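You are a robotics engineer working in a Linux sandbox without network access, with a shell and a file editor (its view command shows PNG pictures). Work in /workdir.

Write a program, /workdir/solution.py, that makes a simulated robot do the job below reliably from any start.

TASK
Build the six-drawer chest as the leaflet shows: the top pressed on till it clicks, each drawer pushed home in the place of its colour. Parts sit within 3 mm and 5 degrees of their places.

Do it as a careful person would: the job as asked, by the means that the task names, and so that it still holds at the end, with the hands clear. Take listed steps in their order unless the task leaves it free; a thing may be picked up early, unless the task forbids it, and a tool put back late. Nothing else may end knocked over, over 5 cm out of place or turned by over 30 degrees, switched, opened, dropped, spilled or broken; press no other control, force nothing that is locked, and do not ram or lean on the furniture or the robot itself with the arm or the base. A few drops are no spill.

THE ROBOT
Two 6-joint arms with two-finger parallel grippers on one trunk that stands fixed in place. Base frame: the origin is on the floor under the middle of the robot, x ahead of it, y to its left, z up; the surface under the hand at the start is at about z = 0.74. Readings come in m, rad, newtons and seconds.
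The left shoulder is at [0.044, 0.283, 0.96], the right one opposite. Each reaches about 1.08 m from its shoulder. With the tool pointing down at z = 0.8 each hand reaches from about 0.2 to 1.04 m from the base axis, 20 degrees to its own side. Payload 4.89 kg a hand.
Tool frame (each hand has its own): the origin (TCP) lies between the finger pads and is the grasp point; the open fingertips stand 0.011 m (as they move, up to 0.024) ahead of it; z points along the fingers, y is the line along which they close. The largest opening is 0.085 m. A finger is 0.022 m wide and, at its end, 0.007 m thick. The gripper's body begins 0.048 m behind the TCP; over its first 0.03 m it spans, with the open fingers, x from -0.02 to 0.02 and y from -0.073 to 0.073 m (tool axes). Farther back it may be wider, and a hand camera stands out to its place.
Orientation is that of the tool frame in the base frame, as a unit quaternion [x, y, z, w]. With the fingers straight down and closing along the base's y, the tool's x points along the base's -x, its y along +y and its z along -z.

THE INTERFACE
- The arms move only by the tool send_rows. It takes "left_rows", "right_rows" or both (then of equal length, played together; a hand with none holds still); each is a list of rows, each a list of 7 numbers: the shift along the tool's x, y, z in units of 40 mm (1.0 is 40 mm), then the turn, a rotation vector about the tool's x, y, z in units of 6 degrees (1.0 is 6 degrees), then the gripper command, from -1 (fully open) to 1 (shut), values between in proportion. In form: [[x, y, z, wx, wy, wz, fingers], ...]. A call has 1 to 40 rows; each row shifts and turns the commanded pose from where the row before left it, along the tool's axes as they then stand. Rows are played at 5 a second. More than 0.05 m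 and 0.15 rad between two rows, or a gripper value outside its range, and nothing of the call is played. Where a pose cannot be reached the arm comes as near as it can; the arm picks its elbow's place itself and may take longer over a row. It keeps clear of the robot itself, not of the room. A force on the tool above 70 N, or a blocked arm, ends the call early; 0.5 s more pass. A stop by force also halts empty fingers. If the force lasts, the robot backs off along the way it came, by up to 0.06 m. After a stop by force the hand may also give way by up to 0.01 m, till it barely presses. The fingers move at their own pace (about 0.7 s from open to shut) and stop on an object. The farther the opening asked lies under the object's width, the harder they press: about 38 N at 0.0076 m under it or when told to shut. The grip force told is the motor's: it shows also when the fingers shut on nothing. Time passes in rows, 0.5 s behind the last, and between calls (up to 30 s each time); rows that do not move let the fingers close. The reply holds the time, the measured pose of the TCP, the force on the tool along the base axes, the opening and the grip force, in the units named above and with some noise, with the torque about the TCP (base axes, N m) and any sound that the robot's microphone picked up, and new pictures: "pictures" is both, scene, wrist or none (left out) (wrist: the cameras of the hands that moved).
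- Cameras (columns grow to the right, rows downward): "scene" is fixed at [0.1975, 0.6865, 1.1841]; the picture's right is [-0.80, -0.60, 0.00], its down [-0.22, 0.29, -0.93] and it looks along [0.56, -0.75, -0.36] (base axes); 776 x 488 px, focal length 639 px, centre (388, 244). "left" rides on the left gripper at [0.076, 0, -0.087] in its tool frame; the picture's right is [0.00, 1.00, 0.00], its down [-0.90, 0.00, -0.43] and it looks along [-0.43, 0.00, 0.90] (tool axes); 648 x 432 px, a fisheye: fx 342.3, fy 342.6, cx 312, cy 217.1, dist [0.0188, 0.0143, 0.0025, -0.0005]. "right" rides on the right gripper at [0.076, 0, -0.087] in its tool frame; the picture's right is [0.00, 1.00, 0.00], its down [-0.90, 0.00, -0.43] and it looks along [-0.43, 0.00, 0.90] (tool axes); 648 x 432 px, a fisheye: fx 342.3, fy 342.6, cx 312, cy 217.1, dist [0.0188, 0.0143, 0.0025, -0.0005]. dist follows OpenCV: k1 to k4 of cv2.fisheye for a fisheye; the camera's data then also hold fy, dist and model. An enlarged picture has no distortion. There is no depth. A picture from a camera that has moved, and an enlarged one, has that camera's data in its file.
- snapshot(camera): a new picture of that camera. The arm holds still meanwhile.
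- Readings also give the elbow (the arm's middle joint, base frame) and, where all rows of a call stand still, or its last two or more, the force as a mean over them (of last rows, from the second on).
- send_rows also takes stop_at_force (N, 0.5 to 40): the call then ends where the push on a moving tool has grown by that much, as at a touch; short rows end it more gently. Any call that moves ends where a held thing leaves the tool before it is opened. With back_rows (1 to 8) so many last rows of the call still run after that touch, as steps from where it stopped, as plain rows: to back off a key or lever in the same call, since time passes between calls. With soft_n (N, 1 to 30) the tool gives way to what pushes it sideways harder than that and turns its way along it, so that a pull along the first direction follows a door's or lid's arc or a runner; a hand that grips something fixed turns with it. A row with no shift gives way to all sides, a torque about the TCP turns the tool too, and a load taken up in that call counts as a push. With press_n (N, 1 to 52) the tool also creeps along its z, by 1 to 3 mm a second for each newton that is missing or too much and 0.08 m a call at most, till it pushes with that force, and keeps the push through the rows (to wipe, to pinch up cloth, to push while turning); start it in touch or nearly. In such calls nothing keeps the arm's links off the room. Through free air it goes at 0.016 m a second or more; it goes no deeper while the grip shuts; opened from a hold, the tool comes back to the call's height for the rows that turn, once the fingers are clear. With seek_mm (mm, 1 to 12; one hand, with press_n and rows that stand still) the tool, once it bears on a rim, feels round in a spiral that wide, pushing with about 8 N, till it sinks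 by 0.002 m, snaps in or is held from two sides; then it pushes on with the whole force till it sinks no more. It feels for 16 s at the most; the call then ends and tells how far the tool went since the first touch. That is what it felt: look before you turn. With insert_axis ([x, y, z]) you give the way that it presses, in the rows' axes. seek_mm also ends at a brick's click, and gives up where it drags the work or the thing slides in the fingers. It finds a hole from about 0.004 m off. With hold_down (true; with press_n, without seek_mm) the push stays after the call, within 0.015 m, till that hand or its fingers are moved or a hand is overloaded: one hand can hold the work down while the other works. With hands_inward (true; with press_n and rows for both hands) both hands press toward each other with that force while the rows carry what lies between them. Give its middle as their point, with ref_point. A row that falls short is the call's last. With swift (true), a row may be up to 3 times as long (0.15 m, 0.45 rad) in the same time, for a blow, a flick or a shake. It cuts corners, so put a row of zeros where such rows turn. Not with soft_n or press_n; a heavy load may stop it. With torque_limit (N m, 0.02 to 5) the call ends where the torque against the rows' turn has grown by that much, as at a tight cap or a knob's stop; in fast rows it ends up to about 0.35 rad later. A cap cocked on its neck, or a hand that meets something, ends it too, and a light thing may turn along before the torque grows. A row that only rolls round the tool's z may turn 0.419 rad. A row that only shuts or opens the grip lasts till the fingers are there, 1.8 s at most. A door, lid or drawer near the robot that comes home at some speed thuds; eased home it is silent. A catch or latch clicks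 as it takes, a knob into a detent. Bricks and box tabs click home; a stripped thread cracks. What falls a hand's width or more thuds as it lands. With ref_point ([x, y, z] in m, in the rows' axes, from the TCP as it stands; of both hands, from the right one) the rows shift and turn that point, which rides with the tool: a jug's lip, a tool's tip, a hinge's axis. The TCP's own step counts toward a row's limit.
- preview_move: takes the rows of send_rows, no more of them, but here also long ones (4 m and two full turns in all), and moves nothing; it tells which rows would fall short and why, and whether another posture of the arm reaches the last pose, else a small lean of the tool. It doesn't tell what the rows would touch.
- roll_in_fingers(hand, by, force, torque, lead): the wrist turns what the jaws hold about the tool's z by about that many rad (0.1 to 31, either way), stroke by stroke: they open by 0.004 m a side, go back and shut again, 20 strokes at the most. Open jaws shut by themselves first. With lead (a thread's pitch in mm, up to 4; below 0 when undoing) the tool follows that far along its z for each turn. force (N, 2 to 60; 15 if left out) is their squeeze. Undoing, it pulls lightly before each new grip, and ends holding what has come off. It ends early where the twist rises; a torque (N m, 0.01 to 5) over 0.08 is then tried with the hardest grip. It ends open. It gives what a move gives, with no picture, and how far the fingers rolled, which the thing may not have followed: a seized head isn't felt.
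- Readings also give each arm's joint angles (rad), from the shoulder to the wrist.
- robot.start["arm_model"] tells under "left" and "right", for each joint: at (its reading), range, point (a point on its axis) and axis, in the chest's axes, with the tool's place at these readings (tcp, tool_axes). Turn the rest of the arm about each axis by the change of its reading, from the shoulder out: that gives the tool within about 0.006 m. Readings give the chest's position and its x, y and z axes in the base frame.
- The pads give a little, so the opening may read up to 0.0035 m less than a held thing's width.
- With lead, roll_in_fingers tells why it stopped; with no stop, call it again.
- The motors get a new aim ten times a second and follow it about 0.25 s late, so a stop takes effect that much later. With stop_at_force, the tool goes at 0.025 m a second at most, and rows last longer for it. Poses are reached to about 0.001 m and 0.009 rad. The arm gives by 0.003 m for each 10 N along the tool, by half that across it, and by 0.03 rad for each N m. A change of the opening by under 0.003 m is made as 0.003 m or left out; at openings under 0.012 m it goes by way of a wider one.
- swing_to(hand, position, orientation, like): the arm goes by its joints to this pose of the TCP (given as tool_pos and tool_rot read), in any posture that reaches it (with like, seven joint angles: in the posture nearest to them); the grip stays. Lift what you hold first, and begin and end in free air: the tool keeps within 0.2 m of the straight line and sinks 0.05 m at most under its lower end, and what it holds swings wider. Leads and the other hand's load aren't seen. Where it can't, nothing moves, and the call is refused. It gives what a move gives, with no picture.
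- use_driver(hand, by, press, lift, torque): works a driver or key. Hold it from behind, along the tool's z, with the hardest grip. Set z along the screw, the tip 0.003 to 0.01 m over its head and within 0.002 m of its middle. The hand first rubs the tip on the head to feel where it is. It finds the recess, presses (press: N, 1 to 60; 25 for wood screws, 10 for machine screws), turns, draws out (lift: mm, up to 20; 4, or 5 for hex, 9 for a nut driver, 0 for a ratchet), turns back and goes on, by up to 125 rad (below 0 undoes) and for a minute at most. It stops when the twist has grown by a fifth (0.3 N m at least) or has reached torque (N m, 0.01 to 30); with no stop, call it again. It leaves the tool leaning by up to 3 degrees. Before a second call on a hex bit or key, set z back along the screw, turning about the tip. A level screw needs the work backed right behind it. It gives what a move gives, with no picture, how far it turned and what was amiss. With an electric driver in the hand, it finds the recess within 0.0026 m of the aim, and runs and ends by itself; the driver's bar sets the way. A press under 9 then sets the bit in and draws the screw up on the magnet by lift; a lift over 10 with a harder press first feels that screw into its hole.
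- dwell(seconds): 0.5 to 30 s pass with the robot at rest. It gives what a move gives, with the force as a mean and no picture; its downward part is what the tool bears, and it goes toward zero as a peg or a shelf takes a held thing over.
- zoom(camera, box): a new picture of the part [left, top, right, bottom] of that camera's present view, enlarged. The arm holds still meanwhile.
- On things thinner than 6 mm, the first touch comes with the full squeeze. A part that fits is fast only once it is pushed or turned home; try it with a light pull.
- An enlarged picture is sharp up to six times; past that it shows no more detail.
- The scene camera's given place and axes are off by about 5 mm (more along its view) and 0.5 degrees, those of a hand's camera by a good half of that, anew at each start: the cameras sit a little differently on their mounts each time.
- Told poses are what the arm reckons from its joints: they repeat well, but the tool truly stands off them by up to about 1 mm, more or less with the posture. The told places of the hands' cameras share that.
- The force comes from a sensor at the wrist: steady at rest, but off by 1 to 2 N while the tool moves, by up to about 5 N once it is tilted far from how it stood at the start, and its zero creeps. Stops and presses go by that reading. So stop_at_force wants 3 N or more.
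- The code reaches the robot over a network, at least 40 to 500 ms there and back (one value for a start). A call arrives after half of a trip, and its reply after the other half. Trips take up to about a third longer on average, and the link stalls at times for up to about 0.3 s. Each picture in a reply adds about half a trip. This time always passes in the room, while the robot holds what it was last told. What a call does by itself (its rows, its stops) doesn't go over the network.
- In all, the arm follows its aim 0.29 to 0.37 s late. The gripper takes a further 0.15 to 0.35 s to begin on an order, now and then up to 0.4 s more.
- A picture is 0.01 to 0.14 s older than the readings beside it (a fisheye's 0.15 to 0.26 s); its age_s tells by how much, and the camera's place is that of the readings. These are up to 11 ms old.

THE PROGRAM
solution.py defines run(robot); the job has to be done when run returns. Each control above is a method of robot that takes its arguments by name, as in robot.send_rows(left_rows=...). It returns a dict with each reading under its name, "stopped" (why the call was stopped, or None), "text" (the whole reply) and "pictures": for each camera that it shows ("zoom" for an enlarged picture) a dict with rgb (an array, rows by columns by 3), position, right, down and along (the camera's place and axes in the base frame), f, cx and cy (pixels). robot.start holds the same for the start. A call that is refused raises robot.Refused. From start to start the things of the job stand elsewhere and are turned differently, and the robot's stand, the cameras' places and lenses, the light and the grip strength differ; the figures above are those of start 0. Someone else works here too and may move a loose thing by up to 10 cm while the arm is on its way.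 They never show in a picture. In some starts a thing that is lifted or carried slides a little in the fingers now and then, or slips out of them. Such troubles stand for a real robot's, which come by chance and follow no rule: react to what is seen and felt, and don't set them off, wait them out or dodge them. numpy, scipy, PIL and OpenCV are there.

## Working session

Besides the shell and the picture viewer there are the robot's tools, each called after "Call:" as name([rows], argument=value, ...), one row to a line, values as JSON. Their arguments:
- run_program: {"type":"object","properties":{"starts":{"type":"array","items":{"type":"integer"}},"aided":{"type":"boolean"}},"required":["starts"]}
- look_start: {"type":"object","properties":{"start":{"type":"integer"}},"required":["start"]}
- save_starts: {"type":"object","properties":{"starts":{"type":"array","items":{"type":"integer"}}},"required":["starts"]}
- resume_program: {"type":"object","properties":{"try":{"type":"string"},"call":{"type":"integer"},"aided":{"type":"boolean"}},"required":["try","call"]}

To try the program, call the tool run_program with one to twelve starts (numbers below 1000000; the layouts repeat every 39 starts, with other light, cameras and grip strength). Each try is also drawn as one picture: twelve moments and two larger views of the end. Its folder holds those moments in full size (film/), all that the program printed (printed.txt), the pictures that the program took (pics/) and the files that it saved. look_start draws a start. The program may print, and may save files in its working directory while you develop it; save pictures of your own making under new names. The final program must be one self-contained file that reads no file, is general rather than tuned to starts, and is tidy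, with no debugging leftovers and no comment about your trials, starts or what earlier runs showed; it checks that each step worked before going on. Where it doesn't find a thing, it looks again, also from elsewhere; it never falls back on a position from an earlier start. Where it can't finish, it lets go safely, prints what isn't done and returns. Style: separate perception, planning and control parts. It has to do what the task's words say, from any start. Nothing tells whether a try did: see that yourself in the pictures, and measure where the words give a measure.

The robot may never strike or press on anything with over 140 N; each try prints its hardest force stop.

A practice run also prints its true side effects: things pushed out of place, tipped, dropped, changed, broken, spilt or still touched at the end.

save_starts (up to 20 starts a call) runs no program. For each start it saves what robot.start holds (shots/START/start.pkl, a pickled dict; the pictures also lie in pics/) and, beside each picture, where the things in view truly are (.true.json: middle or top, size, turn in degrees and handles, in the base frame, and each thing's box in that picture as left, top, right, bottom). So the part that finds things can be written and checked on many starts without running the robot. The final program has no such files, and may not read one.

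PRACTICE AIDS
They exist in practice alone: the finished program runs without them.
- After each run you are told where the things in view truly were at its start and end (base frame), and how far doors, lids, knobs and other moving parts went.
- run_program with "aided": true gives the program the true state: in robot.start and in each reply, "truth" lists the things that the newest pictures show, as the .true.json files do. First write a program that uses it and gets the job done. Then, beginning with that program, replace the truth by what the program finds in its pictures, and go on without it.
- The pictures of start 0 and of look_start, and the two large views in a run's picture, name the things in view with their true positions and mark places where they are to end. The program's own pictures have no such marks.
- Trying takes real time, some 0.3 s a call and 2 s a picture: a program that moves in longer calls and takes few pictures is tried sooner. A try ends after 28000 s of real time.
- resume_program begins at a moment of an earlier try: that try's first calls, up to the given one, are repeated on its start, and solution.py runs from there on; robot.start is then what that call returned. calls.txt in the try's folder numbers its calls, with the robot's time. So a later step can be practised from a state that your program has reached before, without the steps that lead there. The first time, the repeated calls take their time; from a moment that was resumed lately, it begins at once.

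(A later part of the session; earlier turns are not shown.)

```bash
cd /workdir && cat src/p2_perception.py
```

```text
# ======================================================================================
# Perception
# ======================================================================================

def told_pose(picture):
    axes = np.array([picture["right"], picture["down"], picture["along"]]).T
    return pose(1000 * np.asarray(picture["position"]), Rotation.from_matrix(axes).as_matrix())


def colour_masks(rgb):
    """Where a picture is clearly red, yellow or blue; where it is tinted so, even under glare; where grey or white."""
    red, green, blue = cv2.GaussianBlur(rgb, (0, 0), 0.8).astype(np.float32).transpose(2, 0, 1) + 4
    masks = {"red": (red > 1.55 * green) & (blue > 0.6 * green) & (red > 1.4 * blue),
             "yellow": (red < 1.7 * green) & (blue < 0.58 * green),
             "blue": (blue > 1.3 * red) & (blue > 1.15 * green),
             "grey": (red < 1.3 * blue) & (blue < 1.45 * red)}
    masks["tinted"] = (masks["red"] | (blue < 0.68 * green) | ((red > 1.12 * green) & (blue > 0.9 * green))
                       | ((blue > 1.14 * red) & (blue > 1.06 * green)))
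    masks["white"] = masks["grey"] & (blue > min(np.median(red), 150))
    return masks


class Camera:
    """The camera on one hand, and how it truly sits on its mount."""

    def __init__(self, robot, hand, tool):
        self.robot, self.hand = robot, hand
        self.lens = robot.snapshot(camera=hand)["pictures"][hand]
        self.on_tool = inverse(tool) @ told_pose(self.lens)
        self.mount_error = np.eye(4)

    def fisheye_pixels(self, tool, points):
        local = transform(inverse(tool @ self.on_tool @ self.mount_error), points)
        radius = np.hypot(local[:, 0], local[:, 1]) + 1e-9
        angle = np.arctan2(radius, local[:, 2])
        bent = angle * np.polyval([*self.lens["dist"][::-1], 1], angle ** 2)
        focal, centre = (self.lens["f"], self.lens["fy"]), (self.lens["cx"], self.lens["cy"])
        return local[:, :2] * (bent / radius)[:, None] * focal + centre

    def look(self, tool, points, blockers):
        """An enlarged picture of the points, as far as they are in view."""
        height, width = self.lens["rgb"].shape[:2]
        pixels = np.clip(self.fisheye_pixels(tool, points), 0, (width, height))
        low, high = pixels.min(0), pixels.max(0)
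        size = np.minimum(np.maximum(high - low + 12, 64), (width, height))
        corner = np.clip((low + high - size) / 2, 0, (width, height) - size)
        box = [int(value) for value in (*corner, *(corner + size))]
        return View(self.robot.zoom(camera=self.hand, box=box)["pictures"]["zoom"], self, blockers)


class View:
    """An undistorted picture with its camera's pose, and the grippers that may stand in it."""

    DIRECTIONS = 8

    def __init__(self, picture, camera, blockers):
        self.rgb, self.camera, self.blockers = np.ascontiguousarray(picture["rgb"]), camera, blockers
        self.focal, self.centre = picture["f"], np.array([picture["cx"], picture["cy"]])
        self.told = told_pose(picture)
        self.arm_error = np.eye(4)
        self.colours = colour_masks(self.rgb)

    @property
    def pose(self):
        return self.told @ self.camera.mount_error @ self.arm_error

    def project(self, points):
        """The points' pixels, and whether they lie within the picture."""
        to_camera, (height, width, _) = inverse(self.pose), self.rgb.shape
        local = to_camera[:3, :3] @ np.reshape(points, (-1, 3)).T + to_camera[:3, 3:]
        columns, rows = pixels = self.focal * local[:2] / np.maximum(local[2], 1) + self.centre[:, None]
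        inside = (local[2] > 20) & (columns > 4) & (columns < width - 4) & (rows > 4) & (rows < height - 4)
        return pixels.T.reshape(*points.shape[:-1], 2), inside.reshape(points.shape[:-1])

    def ray(self, pixel):
        return unit(np.insert((pixel - self.centre) / self.focal, 2, 1, axis=-1) @ self.pose[:3, :3].T)

    def tones(self, blur):
        """The picture, smoothed, on a scale where dark and light edges count alike."""
        return cv2.GaussianBlur(20 * np.sqrt(self.rgb.astype(np.float32) + 8), (0, 0), blur)

    def edge_distances(self):
        """For each direction of edge, how far each pixel lies from such an edge, in quarters of a pixel."""
        slopes = np.array([cv2.Sobel(self.tones(1), cv2.CV_32F, *order) for order in ((1, 0), (0, 1))])
        strongest = (slopes ** 2).sum(0).argmax(2)[None, ..., None]
        across, down = np.take_along_axis(slopes, strongest, 3)[..., 0]
        edges = cv2.Canny(across.astype(np.int16), down.astype(np.int16), 16, 28, L2gradient=True) > 0
        direction = np.degrees(np.arctan2(down, across)) + 90
        chosen = (edges & (np.abs(wrap(2 * (direction - angle))) < 44)
                  for angle in np.arange(self.DIRECTIONS) * 180 / self.DIRECTIONS)
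        return np.array([cv2.convertScaleAbs(cv2.distanceTransform(np.uint8(~each), cv2.DIST_L2, 3).clip(0, 99), alpha=4)
                         for each in chosen])

    def corners(self):
        """Where two straight edges meet: the ray to each such corner, and the normals of the planes through its edges."""
        tones = np.uint8(np.clip(self.tones(0.6) - 70, 0, 255))
        found = [cv2.createLineSegmentDetector().detect(tones[..., channel].copy())[0] for channel in (0, 2)]
        ends = np.vstack([np.zeros((0, 1, 4)), *(each for each in found if each is not None)]).reshape(-1, 2, 2) + 0.5
        ends = ends[np.linalg.norm(ends[:, 1] - ends[:, 0], axis=1) > 18]
        ends = np.vstack([ends, ends[:, ::-1]])
        along = unit(ends[:, 1] - ends[:, 0])
        meeting = np.linalg.norm(ends[:, None, 0] - ends[:, 0], axis=2) < 13
        pairs = np.argwhere(meeting & (along @ (along[:, ::-1] * (1, -1)).T > 0.3))
        planes = unit(np.cross(self.ray(ends[:, 0]), self.ray(ends[:, 1])))[pairs]
        return unit(np.cross(planes[:, 0], planes[:, 1])), planes

    def edges_across(self, pixels, normals, reach, blur):
        """The strongest edges along each normal: their offsets in pixels, and their strengths up to 1."""
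        steps = np.arange(-reach, reach + 1)
        profile = 0
        for aside in (-2, 0, 2):
            spots = pixels + aside * normals[:, ::-1] * (1, -1) - 0.5
            spots = np.float32(spots[:, None] + steps[:, None] * normals[:, None])
            profile = profile + cv2.remap(self.tones(blur), spots[..., 0], spots[..., 1], cv2.INTER_LINEAR,
                                          borderMode=cv2.BORDER_REPLICATE) / 3
        slope = np.linalg.norm(profile[:, 2:] - profile[:, :-2], axis=2) / 2
        before, here, after = slope[:, :-2], slope[:, 1:-1], slope[:, 2:]
        peak = (here > before) & (here >= after) & (here > 1.8 / np.sqrt(blur))
        offsets = steps[2:-2] + peak * 0.5 * (before - after) / np.minimum(before - 2 * here + after, -1e-6)
        strengths = peak * here / (here + 5)
        best = np.argsort(-strengths, axis=1)[:, :6]
        return np.take_along_axis(offsets, best, 1), np.take_along_axis(strengths, best, 1)


class Sighting:
    """The edges of one body that one view should show."""

    def __init__(self, view, body, others, edges=None):
        self.view, self.body = view, body
        edges = body.shape.edges if edges is None else edges
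        edges = edges[view.project(transform(body.pose, edges[:, :3]))[1]]
        solids = Boxes.joined([view.blockers, *(each.solid for each in {body, *others})])
        self.edges = edges[~solids.hide(transform(body.pose, edges[:, :3]), view.pose[:3, 3])]

    def measure(self, scale):
        """Looks for edges within a few times scale of where the body's pose puts them.

        Gives for each edge point its place, the direction in space across the edge, the offsets
        of the edges found along it, their strengths and how exactly they can be told.
        """
        view = self.view
        points = transform(self.body.pose, self.edges[:, :3])
        rays = points - view.pose[:3, 3]
        across = np.cross(rays, self.edges[:, 3:] @ self.body.pose[:3, :3].T)
        across /= np.linalg.norm(across, axis=1, keepdims=True) + 1e-9
        normals = across @ view.pose[:3, :2]
        normals /= np.linalg.norm(normals, axis=1, keepdims=True) + 1e-9
        pixels, inside = view.project(points)
        density = np.maximum(((view.project(points + 0.01 * across)[0] - pixels) * normals).sum(1) / 0.01, 0.05)
        typical = scale * np.median(density)
        offsets, strengths = view.edges_across(pixels, normals, int(max(6, 3 * typical + 3)), max(1, round(typical / 4)))
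        return points, across, offsets / density[:, None], strengths * inside[:, None], np.maximum(scale, 0.6 / density)


def matched_edges(body, views, others, edges, scale):
    """Yields for each view the pixels of a body's visible edge points, and which of them the picture bears out."""
    for view in views:
        sighting = Sighting(view, body, others, edges)
        if len(sighting.edges):
            points, _, offsets, strengths, widths = sighting.measure(scale)
            yield view.project(points)[0], ((np.abs(offsets) < 1.6 * widths[:, None]) & (strengths > 0)).any(1)


def count_edges(body, views, others, edges, scale):
    """How many edge points of a body the views show where its pose puts them, and how many they should show."""
    matches = [found for _, found in matched_edges(body, views, others, edges, scale)]
    return sum(map(np.sum, matches)), sum(map(len, matches))


def explained(body, views, others):
    """Over how much of the pictures a body's edges are borne out, less where they are not.

    Edges that cover one another count once, else a flat part would always fit best edge-on.
    """
    def patches(pixels):
        return len(np.unique(pixels // 20, axis=0))

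    return sum(patches(pixels[found]) - patches(pixels[~found])
               for pixels, found in matched_edges(body, views, others, None, 0.2))


def support(body, views, others=(), edges=None, least=0.3):
    """The share of the body's visible edges that the views bear out.

    It is lessened where less than the share least of all the edges is visible.
    """
    edges = body.shape.edges if edges is None else edges
    found, total = count_edges(body, views, others, edges, 0.2)
    return found / max(total, least * len(edges))


def refine(views, bodies, freedom, scales, others=(), arm_error=(0.5, 0.05), mount_error=None):
    """Moves bodies so that their edges fall on those in the views.

    freedom maps each body that may move to the spreads of its shift and turn (own axes) and the
    point that it turns about; the other bodies only help to place the views. Each view may be
    off by arm_error, and with mount_error the cameras' mounts are calibrated as well.
    """
    priors = {body: spreads for body, (spreads, _) in freedom.items()}
    priors.update({view: np.repeat(arm_error, 3) for view in views})
    if mount_error:
        priors.update({view.camera: np.repeat(mount_error, 3) for view in views})
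    slots = {key: slice(6 * index, 6 * index + 6) for index, key in enumerate(priors)}
    stiffness = np.concatenate(list(priors.values())) ** -2.0
    total = np.zeros(len(stiffness))
    for view in views:
        view.arm_error = np.eye(4)

    def leverage(matrix, points, across):
        return np.hstack([across @ matrix[:3, :3],
                          np.radians(np.cross(points - matrix[:3, 3], across) @ matrix[:3, :3])])

    for stage, scale in enumerate(scales):
        if stage % 3 == 0:
            sightings = [Sighting(view, body, [*bodies, *others]) for view in views for body in bodies]
            sightings = [sighting for sighting in sightings if len(sighting.edges)]
        if not sightings:
            return
        blocks = []
        for sighting in sightings:
            view, body = sighting.view, sighting.body
            points, across, *found = sighting.measure(scale)
            slopes = np.zeros((len(points), len(total)))
            if body in freedom:
                slopes[:, slots[body]] = leverage(body.pose @ pose(freedom[body][1]), points, across)
            for key in {view, view.camera} & set(slots):
                slopes[:, slots[key]] = -leverage(view.pose, points, across)
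            blocks.append((slopes, *found))
        step = robust_step(*map(np.concatenate, zip(*blocks)), stiffness, total)
        total += step
        for key, slot in slots.items():
            motion = pose(step[slot][:3]) @ turn(*step[slot][3:])
            if key in freedom:
                key.pose = key.pose @ about(freedom[key][1], motion)
            elif key in views:
                key.arm_error = key.arm_error @ motion
            else:
                key.mount_error = key.mount_error @ motion


def robust_step(slopes, offsets, strengths, widths, stiffness, total):
    """Least squares in which each edge point leans on the found edges that suit it best."""
    step = np.zeros(len(total))
    for _ in range(8):
        shares = strengths * np.exp(-0.5 * ((offsets - (slopes @ step)[:, None]) / widths[:, None]) ** 2)
        shares /= shares.sum(1, keepdims=True) + 0.05
        weights = 0.1 / widths ** 2      # neighbouring points on an edge are far from independent
        normal = slopes.T @ (slopes * (weights * shares.sum(1))[:, None]) + np.diag(stiffness)
        step = np.linalg.solve(normal, slopes.T @ (weights * (shares * offsets).sum(1)) - stiffness * total)
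    return step


def placed(points, poses):
    """The points under each of many poses."""
    moved = poses[:, :3].reshape(-1, 4) @ np.insert(points, 3, 1, axis=1).T
    return moved.reshape(len(poses), 3, len(points)).swapaxes(1, 2)


def colour_scores(shape, look, poses, view):
    """For each pose, the share of the shape's inner points that have the look."""
    pixels, inside = view.project(placed(shape.inner, poses))
    columns, rows = (pixels.T * inside.T).astype(int)
    return (view.colours[look][rows, columns] & inside.T).mean(0)


def outline_scores(outline, poses, view, tolerance):
    """For each pose, how much of the outline lies within tolerance of an edge that runs the same way."""
    points = outline[:, :3]
    pixels, inside = view.project(placed(points, poses))
    across, down = (view.project(placed(points + outline[:, 3:6], poses))[0] - pixels).T
    direction = np.rint(np.arctan2(down, across, dtype=np.float32) * (View.DIRECTIONS / np.pi)).astype(int)
    eyes = np.einsum("nk,nkj->jn", view.pose[:3, 3] - poses[:, :3, 3], poses[:, :3, :3])
    facing = np.logical_or(*(normals @ eyes > (normals * points).sum(1, keepdims=True)
                             for normals in (outline[:, 6:9], outline[:, 9:12])))
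    columns, rows = (pixels.T * inside.T).astype(int)
    apart = view.edge_distances[direction % View.DIRECTIONS, rows, columns]
    apart = apart * np.float32(np.linalg.norm(eyes.T - points[0], axis=1) / (4 * view.focal * tolerance))
< truncated lines 281-355 >
...east support of a part that counts as seen
FOUND_FACE = 0.75                   # the same for the outer face of a part in its place
FOUND_FALLEN = 0.7                  # the same for a part that may lie anyhow
LEANING = 6.0                       # how far such a part may seem to reach into what it leans on
FOUND_LEVEL = {DRAWER: 0.68, SHELF: 0.8, TOP: 0.8}      # less may mean that such a part does not lie level


def resting_freedom(body):
    return {body: (STANDING if body.shape in (UPRIGHT, BACK) else LYING, body.shape.centre * (1, 1, 0))}


def showing(body, views):
    return [view for view in views if view.project(transform(body.pose, body.shape.inner))[1].mean() > 0.6]


def fit_resting(body, views, others, arm_error=(0.5, 0.05), least=0.3):
    """Refines the pose of a part that rests on the board; gives its support.

    A drawer's two ends are much alike: it has to fit clearly better one way round than the other.
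    """
    def fit(start):
        guess = Body(body.shape, start)
        refine(views, [guess], resting_freedom(guess), COARSE_TO_FINE, others, arm_error)
        return support(guess, views, others, least=least), guess.pose

    fits, margin = [fit(body.pose)], np.inf
    if body.shape is DRAWER:
        same, opposite, reversal = fits, [], about(DRAWER.centre, turn(z=180))
        for along in (0, -8, 8):
            same += [fit(body.pose @ shift(along))] if along else []
            opposite += [fit(same[0][1] @ reversal @ shift(along + x)) for x in (-1, 1.5)]
            margin = abs(max(rating for rating, _ in same) - max(rating for rating, _ in opposite))
            if margin > 0.08:
                break
        fits = same + opposite
    debug_print("    resting fits", [round(float(each[0]), 2) for each in fits])  # DBG
    rating, body.pose = max(fits, key=lambda each: each[0])
    return rating * (margin > 0.05)


def fit_to_chest(shape, start, freedom, chest, views, others, scales=COARSE_TO_FINE):
    """Refines where a part and the chest are, one against the other; gives the part's support and both anew."""
    part, chest = Body(shape, start), Body(chest.shape, chest.pose)
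    refine(views, [part, chest], {part: freedom, chest: ((1, 1, 0.6, FIXED, FIXED, 0.4), (0, 0, 0))},
           (*scales, 0.12, 0.12), others)
    return support(part, views, [chest, *others], least=0.08), part, chest


def fit_held(part, tool, outward, chest, views, others):
    """Fits a held part, which can slide along the pads and turn about their normal, but hardly otherwise.

    The holding hand's own camera has a pinched sheet edge-on, and alone tells nothing of such a slide.
    A shelf that fits badly may also have been taken the wrong way up or round.
    """
    def fit(start, scales=COARSE_TO_FINE, doubt=0):
        freedom = spreads, transform(inverse(start), tool[:3, 3])
        rating, guess, backdrop = fit_to_chest(shape, start, freedom, chest, views, others, scales)
        evidence = explained(guess, views, [backdrop, *others]) + 0.3 * explained(backdrop, views, [guess, *others])
        return evidence - doubt, rating, guess.pose, backdrop.pose

    def slides():
        turned = np.array([about(in_part[:3, 3], turn(*angle * normal)) for angle in spread(30, 2)])
        slid = np.array([pose(way) for way in grid(spread(60, 3), spread(15, 3)) @ (np.cross(normal, outward), outward)])
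        poses = part.pose @ (turned[:, None] @ slid).reshape(-1, 4, 4)
        scores = sum(outline_scores(shape.outline[:120], poses, view, 1.5)
                     * np.minimum(0.7 + 4 * openness(view, shape, poses), 1) for view in views)
        return itertools.islice(distinct(shape, poses[np.argsort(-scores)], 5), 15)

    def best():
        return max(fits, key=lambda each: each[0])

    shape, in_part = part.shape, inverse(part.pose) @ tool
    normal = np.abs(in_part[:3, 1]).round()
    edge_on = len(views) == 1 and shape in (BACK, TOP, SHELF) and normal @ shape.normal
    slide, twist = (FIXED, FIXED) if edge_on else (3.0, 4.0)
    spreads = (*np.where(normal, 0.4, slide), *np.where(normal, twist, 0.6))
    fits = [fit(part.pose)]
    _, rating, first, _ = best()
    if not edge_on and (rating < 0.9 or np.linalg.norm(transform(first, shape.centre) - part.centre) > 3):
        for start in (part.pose, *slides()):
            if len(fits) < 8 or best()[1] < 0.8:
                fits.append(fit(start, COARSE_TO_FINE[2:]))
        if shape is SHELF and rating < 0.9:
            fits += [fit(start @ half_turn, doubt=10) for start in (part.pose, best()[2]) for half_turn in shape.half_turns]
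    debug_print("    fits", [(round(float(each[1]), 2), round(each[0])) for each in fits])  # DBG
    _, rating, part.pose, chest.pose = best()
    return rating


def fit_inserted(part, seat, outward, distances, chest, views, others):
    """Fits a part that stands out of its seat by about one of the distances; tells whether it is there.

    The chest's own edges lend support to the sides of a part that is not, so its outer face has to show.
    """
    shape, fits = part.shape, []
    freedom = (*np.maximum((0.5, 1.0, 0.3), 4 * np.abs(outward)), 0.6, 0.6, 0.8), shape.centre
    for distance in distances:
        rating, guess, backdrop = fit_to_chest(shape, chest.pose @ seat @ pose(distance * outward), freedom, chest, views, others)
        face = support(guess, views, [backdrop, *others], shape.outer_edges(outward, 3.1), least=0.4)
        fits.append((rating, face, guess.pose, backdrop.pose))
        if rating >= 0.8:
            break
    debug_print("    fits", [(round(float(each[0]), 2), round(float(each[1]), 2)) for each in fits])  # DBG
    rating, face, part.pose, chest.pose = max(fits, key=lambda each: each[0])
    return rating >= FOUND and face >= FOUND_FACE


def drawer_colour(body, views):
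    inside = transform(body.pose, grid(range(2, 112, 4), range(-26, 27, 4), (15,)))
    votes = np.zeros(len(DRAWER_COLOURS))
    for view in views:
        pixels, shown = view.project(inside)
        columns, rows = pixels[shown].astype(int).T
        votes += [view.colours[colour][rows, columns].sum() for colour in DRAWER_COLOURS]
    return DRAWER_COLOURS[votes.argmax()]


def find(shape, views, batches, count, others=(), likely=(), arm_error=(0.5, 0.05)):
    """Up to count parts of one kind that rest at the likely poses or near any in the batches, where no other part does."""
    poses, found = np.array([*likely, *rank_poses(shape, batches, views)]), []
    for attempt in range(count + len(likely) + 6):
        if len(found) == count or not len(poses):
            break
        body = Body(shape, poses[0])
        rating = fit_resting(body, showing(body, views), others, arm_error)
        debug_print("  candidate", body.name, describe(body.pose), round(rating, 2))  # DBG
        ends = placed(shape.inner[[0, -1]], poses)
        poses = poses[np.linalg.norm(ends - ends[0], axis=2).max(1) > (12 if attempt >= len(likely) else 0)]
        if rating >= FOUND_LEVEL.get(shape, FOUND) and stands_free(body, [*others, *found]):
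            identify(body, views, others)
            found.append(body)
            poses = poses[body.hull.distances(placed(shape.centre[None], poses)[:, 0]) > 7]
    return found


def stands_free(body, others, overlap=2.5):
    """Whether a body takes up no space that others do, and is not one of them seen anew."""
    return (body.solid.clearance(Boxes.joined(other.solid for other in others)) > -overlap
            and all(np.linalg.norm(body.centre - other.centre) > 10 for other in others if other.shape is body.shape))


def identify(body, views, others):
    """Tells a drawer's colour, and the front of a top or a shelf."""
    if body.shape is DRAWER:
        body.colour = drawer_colour(body, views)
    elif len(body.shape.marks):
        right_way_round(body, views, others)


def space_corners(views):
    """A pose at each right-angled corner that the views agree on, with x and y along its edges."""
    frames = [np.zeros((0, 4, 4))]
    for first, second in itertools.permutations(views, 2):
        (rays, planes), (other_rays, other_planes) = first.corners, second.corners
        base = second.pose[:3, 3] - first.pose[:3, 3]
        if not 40 < np.linalg.norm(base) < 450:
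            continue
        mine, theirs = np.nonzero(np.abs(unit(np.cross(rays, base)) @ other_rays.T) < 0.004)
        rays, planes, other_rays, other_planes = rays[mine], planes[mine], other_rays[theirs], other_planes[theirs]
        across = np.cross(rays, other_rays)
        depths = (np.cross(base, other_rays) * across).sum(1) / ((across ** 2).sum(1) + 1e-9)
        # The edge whose two planes cross more steeply fixes the other one, which is square to it.
        crossed = np.cross(planes, other_planes)
        steepness = np.linalg.norm(crossed, axis=2, keepdims=True)
        edges = unit(np.where(steepness > steepness[:, ::-1], crossed, np.cross(crossed[:, ::-1], planes)))
        edges *= np.sign((np.cross(rays[:, None], edges) * planes).sum(2, keepdims=True))
        agreement = (unit(np.cross(other_rays[:, None], edges)) * other_planes).sum(2).min(1)
        good = (depths > 150) & (depths < 750) & (steepness.max((1, 2)) > 0.1) & (agreement > np.cos(np.radians(3)))
        frames.append([pose(first.pose[:3, 3] + depth * ray, np.array([*pair, np.cross(*pair)]).T)
                       for depth, ray, pair in zip(depths[good], rays[good], edges[good])] or frames[0])
    frames = np.concatenate(frames)
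    cells = np.rint(frames[:, :3] * (8, 8, 0, 1 / 3)).reshape(-1, 12)
    _, firsts, votes = np.unique(cells, axis=0, return_index=True, return_counts=True)
    return frames[firsts[votes > 1]]


def fit_fallen(body, views, others):
    """Refines the pose of a part that may lie anyhow; gives its support, which needs its length and its width."""
    views = [view for view in views if faces(view, body.shape, body.pose[None])[0]]
    if len(views) < 2:
        return 0.0
    refine(views, [body], {body: ((6,) * 6, body.shape.centre)}, COARSE_TO_FINE, others)
    edges = body.shape.edges
    return np.sqrt(np.prod([support(body, views, others, edges[edges[:, 3 + axis] > 0.999], least=0.6)
                            for axis in np.flatnonzero(body.shape.normal == 0)]))


def fallen_candidates(shape, views, corners, others):
    """What may be a fallen part with one of the corners; each is given with its support."""
    def above_table(poses):
        return poses[placed(shape.inner, poses)[..., 2].min(1) > TABLE_HEIGHT - 3]

    poses = rank_poses(shape, (above_table(corners @ inverse(each)) for each in shape.corners), views, fallen=True)
    for _ in range(18):
        if len(poses):
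            body = Body(shape, poses[0])
            if stands_free(body, others, 2 * LEANING):
                rating = fit_fallen(body, views, others)
                debug_print("  fallen?", body.name, describe(body.pose), round(rating, 2), stands_free(body, others, LEANING))  # DBG
                if rating > FOUND_FALLEN - 0.2 and stands_free(body, others, LEANING):
                    yield rating, body
            middles, normals = placed(shape.hull.centres[:1], poses)[:, 0], poses[:, :3, :3] @ shape.normal
            poses = poses[(np.linalg.norm(middles - middles[0], axis=1) > 10) | (np.abs(normals @ normals[0]) < 0.97)]


def right_way_up(body, views, others):
    """Fits a fallen part, whose outline is much the same four ways round; gives its support."""
    def evidence(guess):
        rating = fit_fallen(guess, views, others)
        found, total = count_edges(guess, views, others, shape.all_edges, 0.4)
        debug_print("  way up", describe(guess.pose), round(rating, 2), found, total - found)  # DBG
        return found - 3 * (total - found), rating, guess.pose

    shape = body.shape
    fit_fallen(body, views, others)
    guesses = [Body(shape, body.pose @ motion) for motion in (np.eye(4), *shape.half_turns)]
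    _, rating, best = max(map(evidence, guesses), key=lambda each: each[0])
    body.pose = max((best @ motion for motion in shape.symmetries), key=lambda each: each[0, 0] + 2 * each[2, 2])
    identify(body, views, others)
    return rating


def right_way_round(body, views, others):
    """Turns a top or a shelf end for end if its marks show at the other end; tells if they showed."""
    reversed_pose = body.pose @ about(body.shape.centre, turn(z=180))
    ratings = [support(Body(body.shape, each), views, others, body.shape.marks, least=0.5)
               for each in (body.pose, reversed_pose)]
    debug_print("  marks", body.name, np.round(ratings, 2))  # DBG
    if ratings[1] > ratings[0] + 0.25:
        body.pose = reversed_pose
    return abs(ratings[1] - ratings[0]) > 0.25


def read_leaflet(view, least_fill):
    """Finds the drawing of the finished chest: six fronts in two columns, two of each colour.

    Gives the colours by row from the bottom and by column from the left, and the drawing's
    pixel; or None.
    """
    masks = np.array([view.colours[colour] for colour in DRAWER_COLOURS])
    coloured = cv2.morphologyEx(np.uint8(masks.any(0)), cv2.MORPH_OPEN, np.ones((2, 2)))
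    joint = int(view.focal / 100) + 1
    count, labels = cv2.connectedComponents(cv2.dilate(coloured, np.ones((joint, joint))))
    up = view.pose[2, :2] / np.linalg.norm(view.pose[2, :2])
    right = np.array([-up[1], up[0]])
    best_fill, best = least_fill, None
    for label in range(1, count):
        pixels = np.argwhere((labels == label) & (coloured > 0))[:, ::-1]
        if len(pixels) < 250 or not masks[:, pixels[:, 1], pixels[:, 0]].any(1).all():
            continue
        corners = [pixels[np.argmax(pixels @ (across * right + height * up))]
                   for across, height in ((-1, -1), (1, -1), (1, 1), (-1, 1))]
        if not 0.8 < np.linalg.norm(corners[1] - corners[0]) / (np.linalg.norm(corners[3] - corners[0]) + 1) < 2.2:
            continue
        warp = cv2.getPerspectiveTransform(np.float32(corners), np.float32([(0, 0), (60, 0), (60, 60), (0, 60)]))
        fills = np.array([cv2.warpPerspective(np.float32(mask), warp, (60, 60)).reshape(3, 20, 2, 30).mean((1, 3))
                          for mask in masks])
        winners = fills.argmax(0)
        fill = (2 * fills.max(0) - fills.sum(0)).min()
        debug_print("  leaflet cluster", pixels.mean(0).round(), len(pixels), winners.tolist(), round(fill, 2))  # DBG
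        if fill > best_fill and (np.bincount(winners.ravel(), minlength=3) == 2).all():
            best_fill, best = fill, ([[DRAWER_COLOURS[index] for index in row] for row in winners], np.mean(corners, 0))
    return best


def triangulate(sightlines):
    """The point nearest to some lines, each given by a point and a direction."""
    across = [np.eye(3) - np.outer(direction, direction) for _, direction in sightlines]
    return np.linalg.solve(sum(across), sum(matrix @ point for matrix, (point, _) in zip(across, sightlines)))
```

```bash
cd /workdir && cat src/p3_planning.py
```

```text
# ======================================================================================
# Planning
# ======================================================================================

class Reach:
    """The geometry of one arm: a turning base, two long links and three wrist joints."""

    SLACK = 10.0                    # kept back from the stretched-out arm
    BEND_LIMIT = 67.0               # how far the tool may lean out of the arm's plane
    ROLL_LIMIT = 170.0

    def __init__(self, model, chest_position):
        points, axes = 1000 * (np.array(model["point"]) + chest_position), np.array(model["axis"])
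        flat = points - np.outer(points @ axes[1], axes[1])
        self.base = points[0]
        self.aside = (points[6] - points[0]) @ axes[1]
        self.links = np.linalg.norm(flat[3] - flat[1]), np.linalg.norm(flat[4] - flat[3])
        self.wrist_length = abs((points[6] - points[5]) @ axes[5])
        self.tool_length = (1000 * (np.array(model["tcp"]) + chest_position) - points[5]) @ model["tool_axes"][2]

    def posture(self, tool):
        """The base's turn, the end of the forearm, and the two bends of the wrist."""
        last = tool[:3, 3] - self.tool_length * tool[:3, 2]
        x, y, _ = last - self.base
        swing = np.arctan2(y, x) - np.arcsin(self.aside / max(np.hypot(x, y), 200))
        normal = np.array([-np.sin(swing), np.cos(swing), 0])
        link = np.cross(tool[:3, 2], normal)
        first = last - self.wrist_length * link / np.linalg.norm(link)
        return np.degrees(swing), first - self.aside * normal, first, last

    def angles(self, tool):
        """The base's turn, the tool's lean within the arm's plane and out of it, and its roll."""
        swing = self.posture(tool)[0]
        (_, _, forward), (across, along, sideways), (_, _, up) = (turn(z=-swing) @ tool)[:3, :3] * (-1, 1, -1)
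        return np.array([swing, *np.degrees([np.arctan2(forward, up), np.arctan2(-sideways, np.hypot(across, along)),
                                             np.arctan2(across, along)])])

    def spare(self, tool):
        """How much farther the arm could stretch or its wrist turn, at 5 mm a degree; negative beyond its limits."""
        _, _, bend, roll = np.abs(self.angles(tool))
        return min(sum(self.links) - self.SLACK - np.linalg.norm(self.posture(tool)[1] - self.base),
                   5 * (self.BEND_LIMIT - bend), 5 * (self.ROLL_LIMIT - roll))

    def boxes(self, tool):
        """The forearm and the wrist."""
        _, forearm_end, first, last = self.posture(tool)
        span = forearm_end - self.base
        length = min(np.linalg.norm(span), sum(self.links))
        along = span / np.linalg.norm(span)
        upward = np.array([0, 0, 1]) - along[2] * along
        foot = (length ** 2 + self.links[0] ** 2 - self.links[1] ** 2) / (2 * length)
        rise = np.sqrt(max(self.links[0] ** 2 - foot ** 2, 0))
        elbow = self.base + foot * along + rise * upward / np.linalg.norm(upward)
        rods = []
        for start, end in ((elbow, forearm_end), (forearm_end, first), (first, last)):
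            rod_length = np.linalg.norm(end - start)
            placed = pose(start, Rotation.align_vectors([end - start], [(0, 0, 1)])[0].as_matrix())
            rods.append(Boxes.spanning([((-45, 45), (-45, 45), (-55, rod_length + 45))]).at(placed))
        return Boxes.joined(rods)

    def between(self, start, end, step, angle_step):
        """Poses along a straight line, with the wrist's joints turning evenly."""
        def rotations(count):
            angles = np.linspace(self.angles(start), self.angles(end), count + 1)
            return Rotation.from_euler("z", angles[:, :1], degrees=True) * Rotation.from_euler("YXZ", angles[:, 1:], degrees=True)

        coarse = rotations(10)
        angle = 10 * np.degrees((coarse[:-1].inv() * coarse[1:]).magnitude().max())
        count = int(max(np.linalg.norm(end[:3, 3] - start[:3, 3]) / step, angle / angle_step) - 1e-6) + 1
        positions = np.linspace(start[:3, 3], end[:3, 3], count + 1)
        return [pose(*each) for each in zip(positions, rotations(count).as_matrix() * (-1, 1, -1))][1:]


def plan_route(reach, start, goal, clearance, margin=14.0):
    """Corner poses of a free way from start to goal: straight, over the top or by a detour; else None."""
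    def raised(tool, height):
        corner = shift(z=max(height - tool[2, 3], 0)) @ tool
        inward = (reach.base - tool[:3, 3]) * (1, 1, 0)
        for _ in range(20):
            if reach.spare(corner) < 0:
                corner = pose(10 * inward / np.linalg.norm(inward)) @ corner
        return corner

    def free(first, last):
        tools = reach.between(first, last, 12, 4)
        for tool in tools[::-4] + tools:
            needed = min(margin, *(room - 0.5 + 0.15 * max(np.linalg.norm(tool[:3, 3] - end[:3, 3]) - 40, 0)
                                   for end, room in ends))
            if reach.spare(tool) < least_spare or clearance(tool) < needed:
                return False
        return True

    ends = [(start, clearance(start)), (goal, clearance(goal))]
    least_spare = min(reach.spare(start), 0) - 3
    if reach.spare(goal) < 0 or ends[1][1] < -2:
        return None
    if free(start, goal):
        return [goal]
    for height in min(start[2, 3], goal[2, 3]) + np.arange(40, 480, 40):
        corners = [start, raised(start, height), raised(goal, height), goal]
        if all(free(*leg) for leg in (corners[1:3], corners[:2], corners[2:])):
            return corners[1:]
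    return detour(reach, start, goal, free)


def detour(reach, start, goal, free, tries=250):
    """Grows free ways out of both ends, through random corners above the line between them, till two meet."""
    def nearest(ways):
        return ways[:1] + sorted(ways[1:], key=lambda way: np.linalg.norm(offset(way[-1], corner)[0]))[:3]

    dice = np.random.default_rng(0)
    line = reach.between(start, goal, 20, 10)
    outward, back = [[start]], [[goal]]
    for _ in range(tries):
        place, stance = (line[dice.choice((0, -1, dice.integers(len(line))))] for _ in range(2))
        righting = Rotation.align_vectors([(0, 0, -1)], [stance[:3, 2]])[0] ** dice.choice((0, 0, 0.5, 1))
        corner = pose(place[:3, 3] + dice.uniform((-140, -180, 20), (100, 180, 240)), righting.as_matrix() @ stance[:3, :3])
        joins = [next((way for way in nearest(ways) if free(way[-1], corner)), None) for ways in (outward, back)]
        if all(joins):
            return [*joins[0][1:], corner, *joins[1][::-1]]
        for ways, way in zip((outward, back), joins):
            if way:
                ways.append([*way, corner])
    return None


SIGHT = np.array([-0.2, 0, 0.98])   # in the tool's axes, where the fingers leave the hand's camera a free view


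def viewing_pose(target, yaw, pitch, distance):
    tool = tool_pose((0, 0, 0), yaw, pitch)
    return pose(target - transform(tool, np.array([76, 0, -87]) + distance * SIGHT)) @ tool


def facing_view(part, blockers, side):
    """The yaw and the pitch, as seen from the other side, that show most of a held part's face."""
    def shown(view):
        direction = tool_pose((0, 0, 0), *view)[:3, :3] @ SIGHT
        hidden = blockers.hide(transform(part.pose, part.shape.inner), part.centre - 300 * direction)
        return round(min(abs(direction @ part.pose[:3, :3] @ part.shape.normal), 0.55) * (1 - hidden.mean()), 1)

    return max(((side * yaw, pitch) for pitch in (40, 10) for yaw in (30, 75, -15)), key=shown)


def most_different(tools, count):
    """Some of the poses, turned as far from one another as they can be."""
    chosen = tools[:1]
    while len(chosen) < min(count, len(tools)):
        chosen.append(max(tools, key=lambda tool: min(np.linalg.norm(offset(tool, each)[1]) for each in chosen)))
    return chosen


HOVER = 55.0                        # how far from a part a hand begins to close in, and how far it lifts it

# The bench stands in a corner: the two walls and the window with its sill, relative to the frame.
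ROOM = Boxes.spanning([((-2000, 600), (-900, -720), (-750, 1500)), ((420, 600), (-900, 1500), (-750, 1500)),
                       ((-2000, -456), (-720, -512), (540, 1500))])


class Scene:
    """What is known to stand on the table."""

    def __init__(self):
        self.frame = None
        self.datum = None           # the frame's pose as the survey found it
        self.parts = []
        self.colours = None         # of the drawers, by row from the bottom and column from the left
        self.leaflet = Boxes.spanning([])
        self.stands = Boxes.spanning([])
        self.homes = []             # the parts as they were laid out
        self.surveyed = False

    @property
    def bodies(self):
        return [self.frame, *self.parts] if self.frame else []

    @property
    def board_height(self):
        return self.frame.pose[2, 3] if self.frame else TABLE_HEIGHT + BOARD_THICKNESS

    def without(self, *bodies):
        return [body for body in self.bodies if body not in bodies]

    def built_in(self, *ignored):
        return [part for part in self.parts if part.seat is not None and part not in ignored]

    def loose(self, *ignored):
        return [part for part in self.parts if part.seat is None and part not in ignored]

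    def missing(self):
        """The kind of each part whose place is not known."""
        return [shape for shape, count in KIT.items() for _ in range(count - sum(part.shape is shape for part in self.parts))]

    def chest(self, *ignored):
        """The frame with what is built into it, as one body."""
        return Body(assembled(self.built_in(*ignored)), self.datum)

    def move_frame(self, frame_pose):
        self.frame.pose = frame_pose
        for part in self.built_in():
            part.pose = frame_pose @ part.seat

    def rests_level(self, body):
        """Whether a part lies the right way up on the board or on its stand."""
        height = self.board_height + (RISER_HEIGHT if body.shape is SHELF else 0)
        return body.pose[2, 2] > 0.999 and abs(body.pose[2, 3] - height) < 3

    def note_homes(self):
        self.homes = [copy.copy(body) for body in self.bodies if self.rests_level(body)]
        self.stands = Boxes.joined(Boxes.spanning(STANDS.get(home.shape, [])).at(home.pose) for home in self.homes)

    def free_places(self, places, drawers, *spaces):
        """Those of the places where one of the drawers would lie clear of all else, and of the spaces."""
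        taken = Boxes.joined([self.obstacles(*drawers if len(drawers) == 1 else ()), *spaces])
        return [place for place in places if DRAWER.hull.at(shift(z=7) @ place).clearance(taken) > 6]

    def resting_places(self, part, taken_from):
        """Where a held part can be put back: where it was taken from, or where one of its kind was laid out."""
        others = Boxes.joined(body.hull for body in self.without(part))
        return [home.pose for home in (Body(part.shape, taken_from), *self.homes)
                if home.shape is part.shape and self.rests_level(home) and home.hull.clearance(others) > -1]

    def laying_places(self, part, in_hand):
        """Yields poses in which a held part touches the board well clear of all else, the flattest first."""
        stances = [tool_pose((0, 0, 0), yaw, pitch) @ turn(x=lean) @ in_hand
                   for yaw, pitch, lean in grid(spread(90, 45), (0, 25, -25, 50), (0, 30, -30))]
        spots = transform(self.frame.pose, grid((-150, -90, -30), sorted(spread(350, 50), key=abs), (0,)))
        obstacles = self.obstacles(part)
        for stance in sorted(stances, key=lambda each: np.ptp(part.shape.hull.at(each).corners()[:, 2])):
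            corners = part.shape.hull.at(stance).corners()
            for spot in spots:
                place = pose(spot - (*corners.mean(0)[:2], corners[:, 2].min())) @ stance
                if part.shape.hull.at(shift(z=11) @ place).clearance(obstacles, 11) > 10:
                    yield place

    def lifted_free(self, part):
        """The part's pose at the end of a straight lift that frees it from what it lies among."""
        if not self.rests_level(part):
            obstacles = self.obstacles(part)
            resting = min(part.solid.clearance(obstacles), 0)
            slants = [axis for axis in (*part.pose[:3, :3].T, *-part.pose[:3, :3].T, np.array((-1, 0, 0))) if axis[2] > -0.1]
            for direction in ((0, 0, 1), *(unit(axis + (0, 0, rise)) for rise in (1, 0) for axis in slants)):
                for way in np.outer(range(5, 170, 5), direction):
                    room = part.solid.at(pose(way)).clearance(obstacles, 15)
                    if room < resting - 1.5:
                        break
                    if room > 12 and np.linalg.norm(way) >= HOVER:
                        return pose(way) @ part.pose
        return shift(z=HOVER) @ part.pose

    @property
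    def walls(self):
        return ROOM.at(self.frame.pose) if self.frame else Boxes.spanning([])

    def obstacles(self, *ignored):
        """The table and what is on it; till the survey is done, all that could stand there."""
        height = self.board_height + (-BOARD_THICKNESS if self.surveyed else 255)
        table = Boxes.spanning([((450, 1400), (-1000, 1000), (500, height))])
        return Boxes.joined([table, self.stands, self.leaflet, *(body.hull for body in self.without(*ignored))])


@dataclass
class Step:
    """One part to build in: its seat relative to the frame, and the height of the opening above the seat."""
    title: str
    shape: Shape
    seat: np.ndarray
    colour: str = "grey"
    headroom: float = np.inf

    @property
    def outward(self):
        """The way out of the seat."""
        return np.array((-1, 0, 0) if self.shape in (SHELF, DRAWER) else (0, 0, 1))

    @property
    def tolerance(self):
        """How far out of its seat the part may seem; the back sheet's height is hard to tell, and the top holds it down."""
        return 3.5 if self.shape is BACK else 2.0

    def suits(self, part):
        return (part.shape, part.colour) == (self.shape, self.colour)


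def leaflet_steps(colours):
    """The steps in the leaflet's order, with the drawers' colours by row and column."""
    sides = list(zip(("left", "right"), COLUMNS))
    steps = [Step(f"the {side} upright", UPRIGHT, shift(-1.5, y, FLOOR))
             for side, y in zip(("right", "middle", "left"), POST_ROWS)]
    steps.append(Step("the back sheet", BACK, shift(54.6, 0, FLOOR) @ turn(z=-90)))
    steps.append(Step("the top", TOP, shift(z=POST_TOP)))
    for row, z in zip(("lower", "upper"), RIB_TOPS):
        steps += [Step(f"the {row} {side} shelf", SHELF, shift(FRONT + 1, y, z)) for side, y in sides]
    floors, ceilings = (FLOOR, *np.add(RIB_TOPS, SHELF_THICKNESS)), (*np.subtract(RIB_TOPS, LIP), POST_TOP)
    for row, pair, floor, ceiling in zip(("bottom", "middle", "top"), colours, floors, ceilings):
        steps += [Step(f"the {row} {side} drawer", DRAWER, shift(FRONT, y, floor), colour, ceiling - floor)
                  for (side, y), colour in zip(sides, pair)]
    return steps


def feeding_path(step):
    """Poses, relative to the seat, that feed a shelf or a drawer in as far as the fingers can follow.

    A shelf goes in well above its ribs. A drawer has little room under the lip of the shelf
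    above: tilted, it tucks its upper rear edge under the lip, and then lifts the lower one in.
    """
    if step.shape is SHELF:
        return [shift(-out, 0, 7) for out in (134, 120, 28)]
    low = min(step.headroom - 31.5, 2.0)
    return [shift(x, 0, z) @ turn(y=tilt) @ shift(-112) for x, z, tilt in (
        (-26, low, 10), (-11, low, 10), (-2.2, low, 10), (-2.2, 1.9, 10), (4, 1.7, 5), (14, 1.2, 0), (69, 1.2, 0))]


def way_in(step):
    """Poses, relative to the seat, through which a hand has to be able to carry the step's part."""
    if step.shape in (SHELF, DRAWER):
        return feeding_path(step)
    return [shift(z=z) for z in {UPRIGHT: (0, 134), BACK: (40, 134), TOP: (0, 25)}[step.shape]]


# Places on the board, relative to the frame, where a drawer can wait, and where it can be taken anew the right way round.
SPARE_PLACES = [shift(x, y) @ turn(z=yaw) @ shift(-52) for yaw in (0, -45, -90)
                for y in (*range(-160, -440, -20), 65, -65) for x in (-160, -110, -60, 0)]
TURNING_PLACES = [shift(-160, -10) @ turn(z=yaw) @ shift(-52) for yaw in (0, 25, -25, 50, -50)]


def lane(step):
    """The space in front of an opening that a part and the fingers need, relative to the frame."""
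    return Boxes.spanning([((-170, 0), (-52, 52), (-12, 60))]).at(step.seat)


@dataclass(eq=False)
class Grip:
    """A way to hold a part.

    It has the tool's pose relative to the part, the part's width between the pads, the opening
    before the grasp, the direction, in the part's axes, that the hand comes from, and a merit
    that is less than 1 where other grips hold better.
    """
    tool: np.ndarray
    width: float
    opening: float
    outward: tuple = (0, 0, 1)
    merit: float = 1.0

    def approach(self, *distances):
        """The tool's poses, relative to the part, at these distances from the grip."""
        return [pose(distance * np.array(self.outward)) @ self.tool for distance in distances]

    def turned(self, motion):
        return Grip(motion @ self.tool, self.width, self.opening, motion[:3, :3] @ self.outward)

    def swept(self):
        """The space that the gripper takes, relative to the part, as it closes in and grips."""
        opened = gripper_boxes(self.opening)
        return Boxes.joined([gripper_boxes(self.width).at(self.tool), *map(opened.at, self.approach(0, 20, HOVER))])


UPRIGHT_GRIP = Grip(tool_pose((0, 0, 113), 0, 45), 9, 32)
# The back sheet leaves its rack held by one end of its upper edge, and goes into the frame held by the other.
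BACK_GRIPS = Grip(tool_pose((-45, 0, 120), 0, 45), 3, 32), Grip(tool_pose((33, 0, 120), 180, 50), 3, 32)
TOP_GRIPS = [Grip(tool_pose((-1.4, 0, 37), yaw, pitch), 14, 45) for yaw in (-90, 90) for pitch in (0, 12, 24)]
# Across the front end, with the fingertips just clear of the board: for a shelf on its riser, and for one beside it.
SHELF_GRIPS = [Grip(tool_pose((5, 0, z), 0, 35), 55.2, opening, merit=merit)
               for z, opening, merit in ((14.5, 68, 1.0), (20, 68, 0.1), (20, 62, 0.1))]


def drawer_grip(along, yaw, pitch, opening=66):
    return Grip(tool_pose((along, 0, 30), yaw, pitch), 53.8, opening)


def drawer_grips():
    """The ways to hold a drawer only to move it: across its body, else by one wall."""
    across = [drawer_grip(along, yaw, pitch, opening) for along, yaw, pitch, opening
              in itertools.product((25, 55, 90), (0, 180), (0, 15, 30), (68, 61))]
    by_side = [Grip(tool_pose((55, side * 25.65, 36), yaw, pitch), 2.5, 16)
               for side, yaw, pitch in itertools.product((-1, 1), (0, 180), (0, 20))]
    by_back = [Grip(tool_pose((109, 0, 36), yaw, pitch), 6, 20) for yaw, pitch in itertools.product((-90, 90), (0, 15))]
    return across, by_side + by_back


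# The grips by which the parts can be built in, and those that take them as they are laid out.
BUILDING_GRIPS = {UPRIGHT: [UPRIGHT_GRIP], BACK: BACK_GRIPS[1:], TOP: TOP_GRIPS, SHELF: SHELF_GRIPS,
                  DRAWER: [drawer_grip(18, 0, 25, opening) for opening in (68, 61)]}
FETCHING_GRIPS = {**BUILDING_GRIPS, BACK: BACK_GRIPS[:1]}


def rim_grips(span, axis):
    """Grips on the four rims of a box that is squeezed along one axis; each comes with its depth."""
    box, axes = Boxes.spanning([span]), np.eye(3)
    middle, half = box.centres[0], box.halves[0]
    width = 2 * half[axis]
    for rim, side, (end, inset), pitch, flip, depth in itertools.product(
            {0, 1, 2} - {axis}, (-1, 1), ((0, 0), (-1, 14), (1, 14), (-1, 3), (1, 3)),
            (0, -22.5, 22.5, -45, 45, -60, 60), (1, -1), (4.5, 9, 16, 24)):
        outward, closing = side * axes[rim], flip * axes[axis]
        along = np.cross(closing, -outward)
        spot = middle + outward * half + end * along * np.maximum(half - inset, 0)
        corner = fingertip(width) * np.cos(np.radians(pitch)) + 11 * abs(np.sin(np.radians(pitch)))
        tool = pose(spot + (corner - depth) * outward, np.array([along, closing, -outward]).T) @ turn(y=pitch)
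        yield Grip(tool, width, width + 14, outward)


def pad_cover(grip, span):
    """How many square millimetres of a pad lie on a box."""
    tip = fingertip(grip.width)
    pad = transform(grip.tool, grid(spread(10.5, 1), (0,), tip - np.arange(0.5, 30)))
    return (Boxes.spanning([span]).distances(pad) < 0).sum()


@functools.cache
def all_grips(shape):
    """The grips that a kind of part allows: those that fetch it, then the firm ones near its middle, then the others."""
    rated = [(min(np.sqrt(cover), 18) - 0.08 * np.linalg.norm(grip.tool[:3, 3] - shape.hull.centres[0]), grip)
             for span, axis in shape.pinches for grip in rim_grips(span, axis)
             if (cover := pad_cover(grip, span)) > 12 and grip.swept.clearance(shape.solid, 5) > -0.6]
    return [*FETCHING_GRIPS[shape], *(grip for _, grip in sorted(rated, key=lambda each: -each[0]))]


def meeting_turns(left_grip, right_grip):
    """How a part may be turned while both hands hold it, each from above and from its own side."""
    tools = np.array([left_grip.tool, right_grip.tool])
    wrists = placed(np.array([(0, 0, -150)]), tools)[:, 0]
    aligned = pose(rotation=Rotation.align_vectors(
        [(0, 1, 0), (0, 0, -1)], [wrists[0] - wrists[1], tools[:, :3, 2].sum(0) + 1e-3], (np.inf, 1))[0].as_matrix())
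    turns = (turn(z=yaw) @ turn(y=-lean) @ aligned for yaw in (0, 25, -25) for lean in (0, 30, 60, -30))
    return [each for each in turns if (each @ tools)[:, 2, 2].max() < 0.1]


def squared(part_pose, tool, grip):
    """Where a part goes when the pads close on it: square to them and midway between them."""
    in_hand = inverse(tool) @ part_pose
    normal = in_hand[:3, :3] @ grip.tool[:3, 1]
    motion = pose(rotation=Rotation.align_vectors([(0, 1, 0)], [normal])[0].as_matrix())
    in_hand = motion @ in_hand
    in_hand[1, 3] -= transform(in_hand, grip.tool[:3, 3])[1]
    return tool @ in_hand


def touching_down(point, yaw, pitch):
    """The shut fingers with the lowest edge of their tips at the point."""
    return tool_pose(point, yaw, pitch) @ shift(-11 * np.sign(pitch), 0, -fingertip(0))


def pushing_poses(shape):
    """Ways for the shut fingers to touch a part so as to push it home, relative to the part.

    The foremost edge of the tips meets a shelf or a drawer low down: riding over it would tip it.
    """
    if shape in (SHELF, DRAWER):
        point = (0, 0, 1.5 - LIP) if shape is SHELF else (KNOB[0][0], 0, KNOB[2][0] + 3)
        return [tool_pose(point, 0, 35) @ shift(11, 0, -fingertip(0))]
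    points, yaws = {TOP: ([(-1.4, 0, 36)], (90, -90)), UPRIGHT: ([(0, 0, 118)], (0, 180)),
                    BACK: ([(x, 0, 118) for x in COLUMNS], (90, 0, 180))}[shape]
    return [touching_down(point, yaw, pitch) for pitch in (0, 12, 24, 36) for yaw in yaws for point in points]
```

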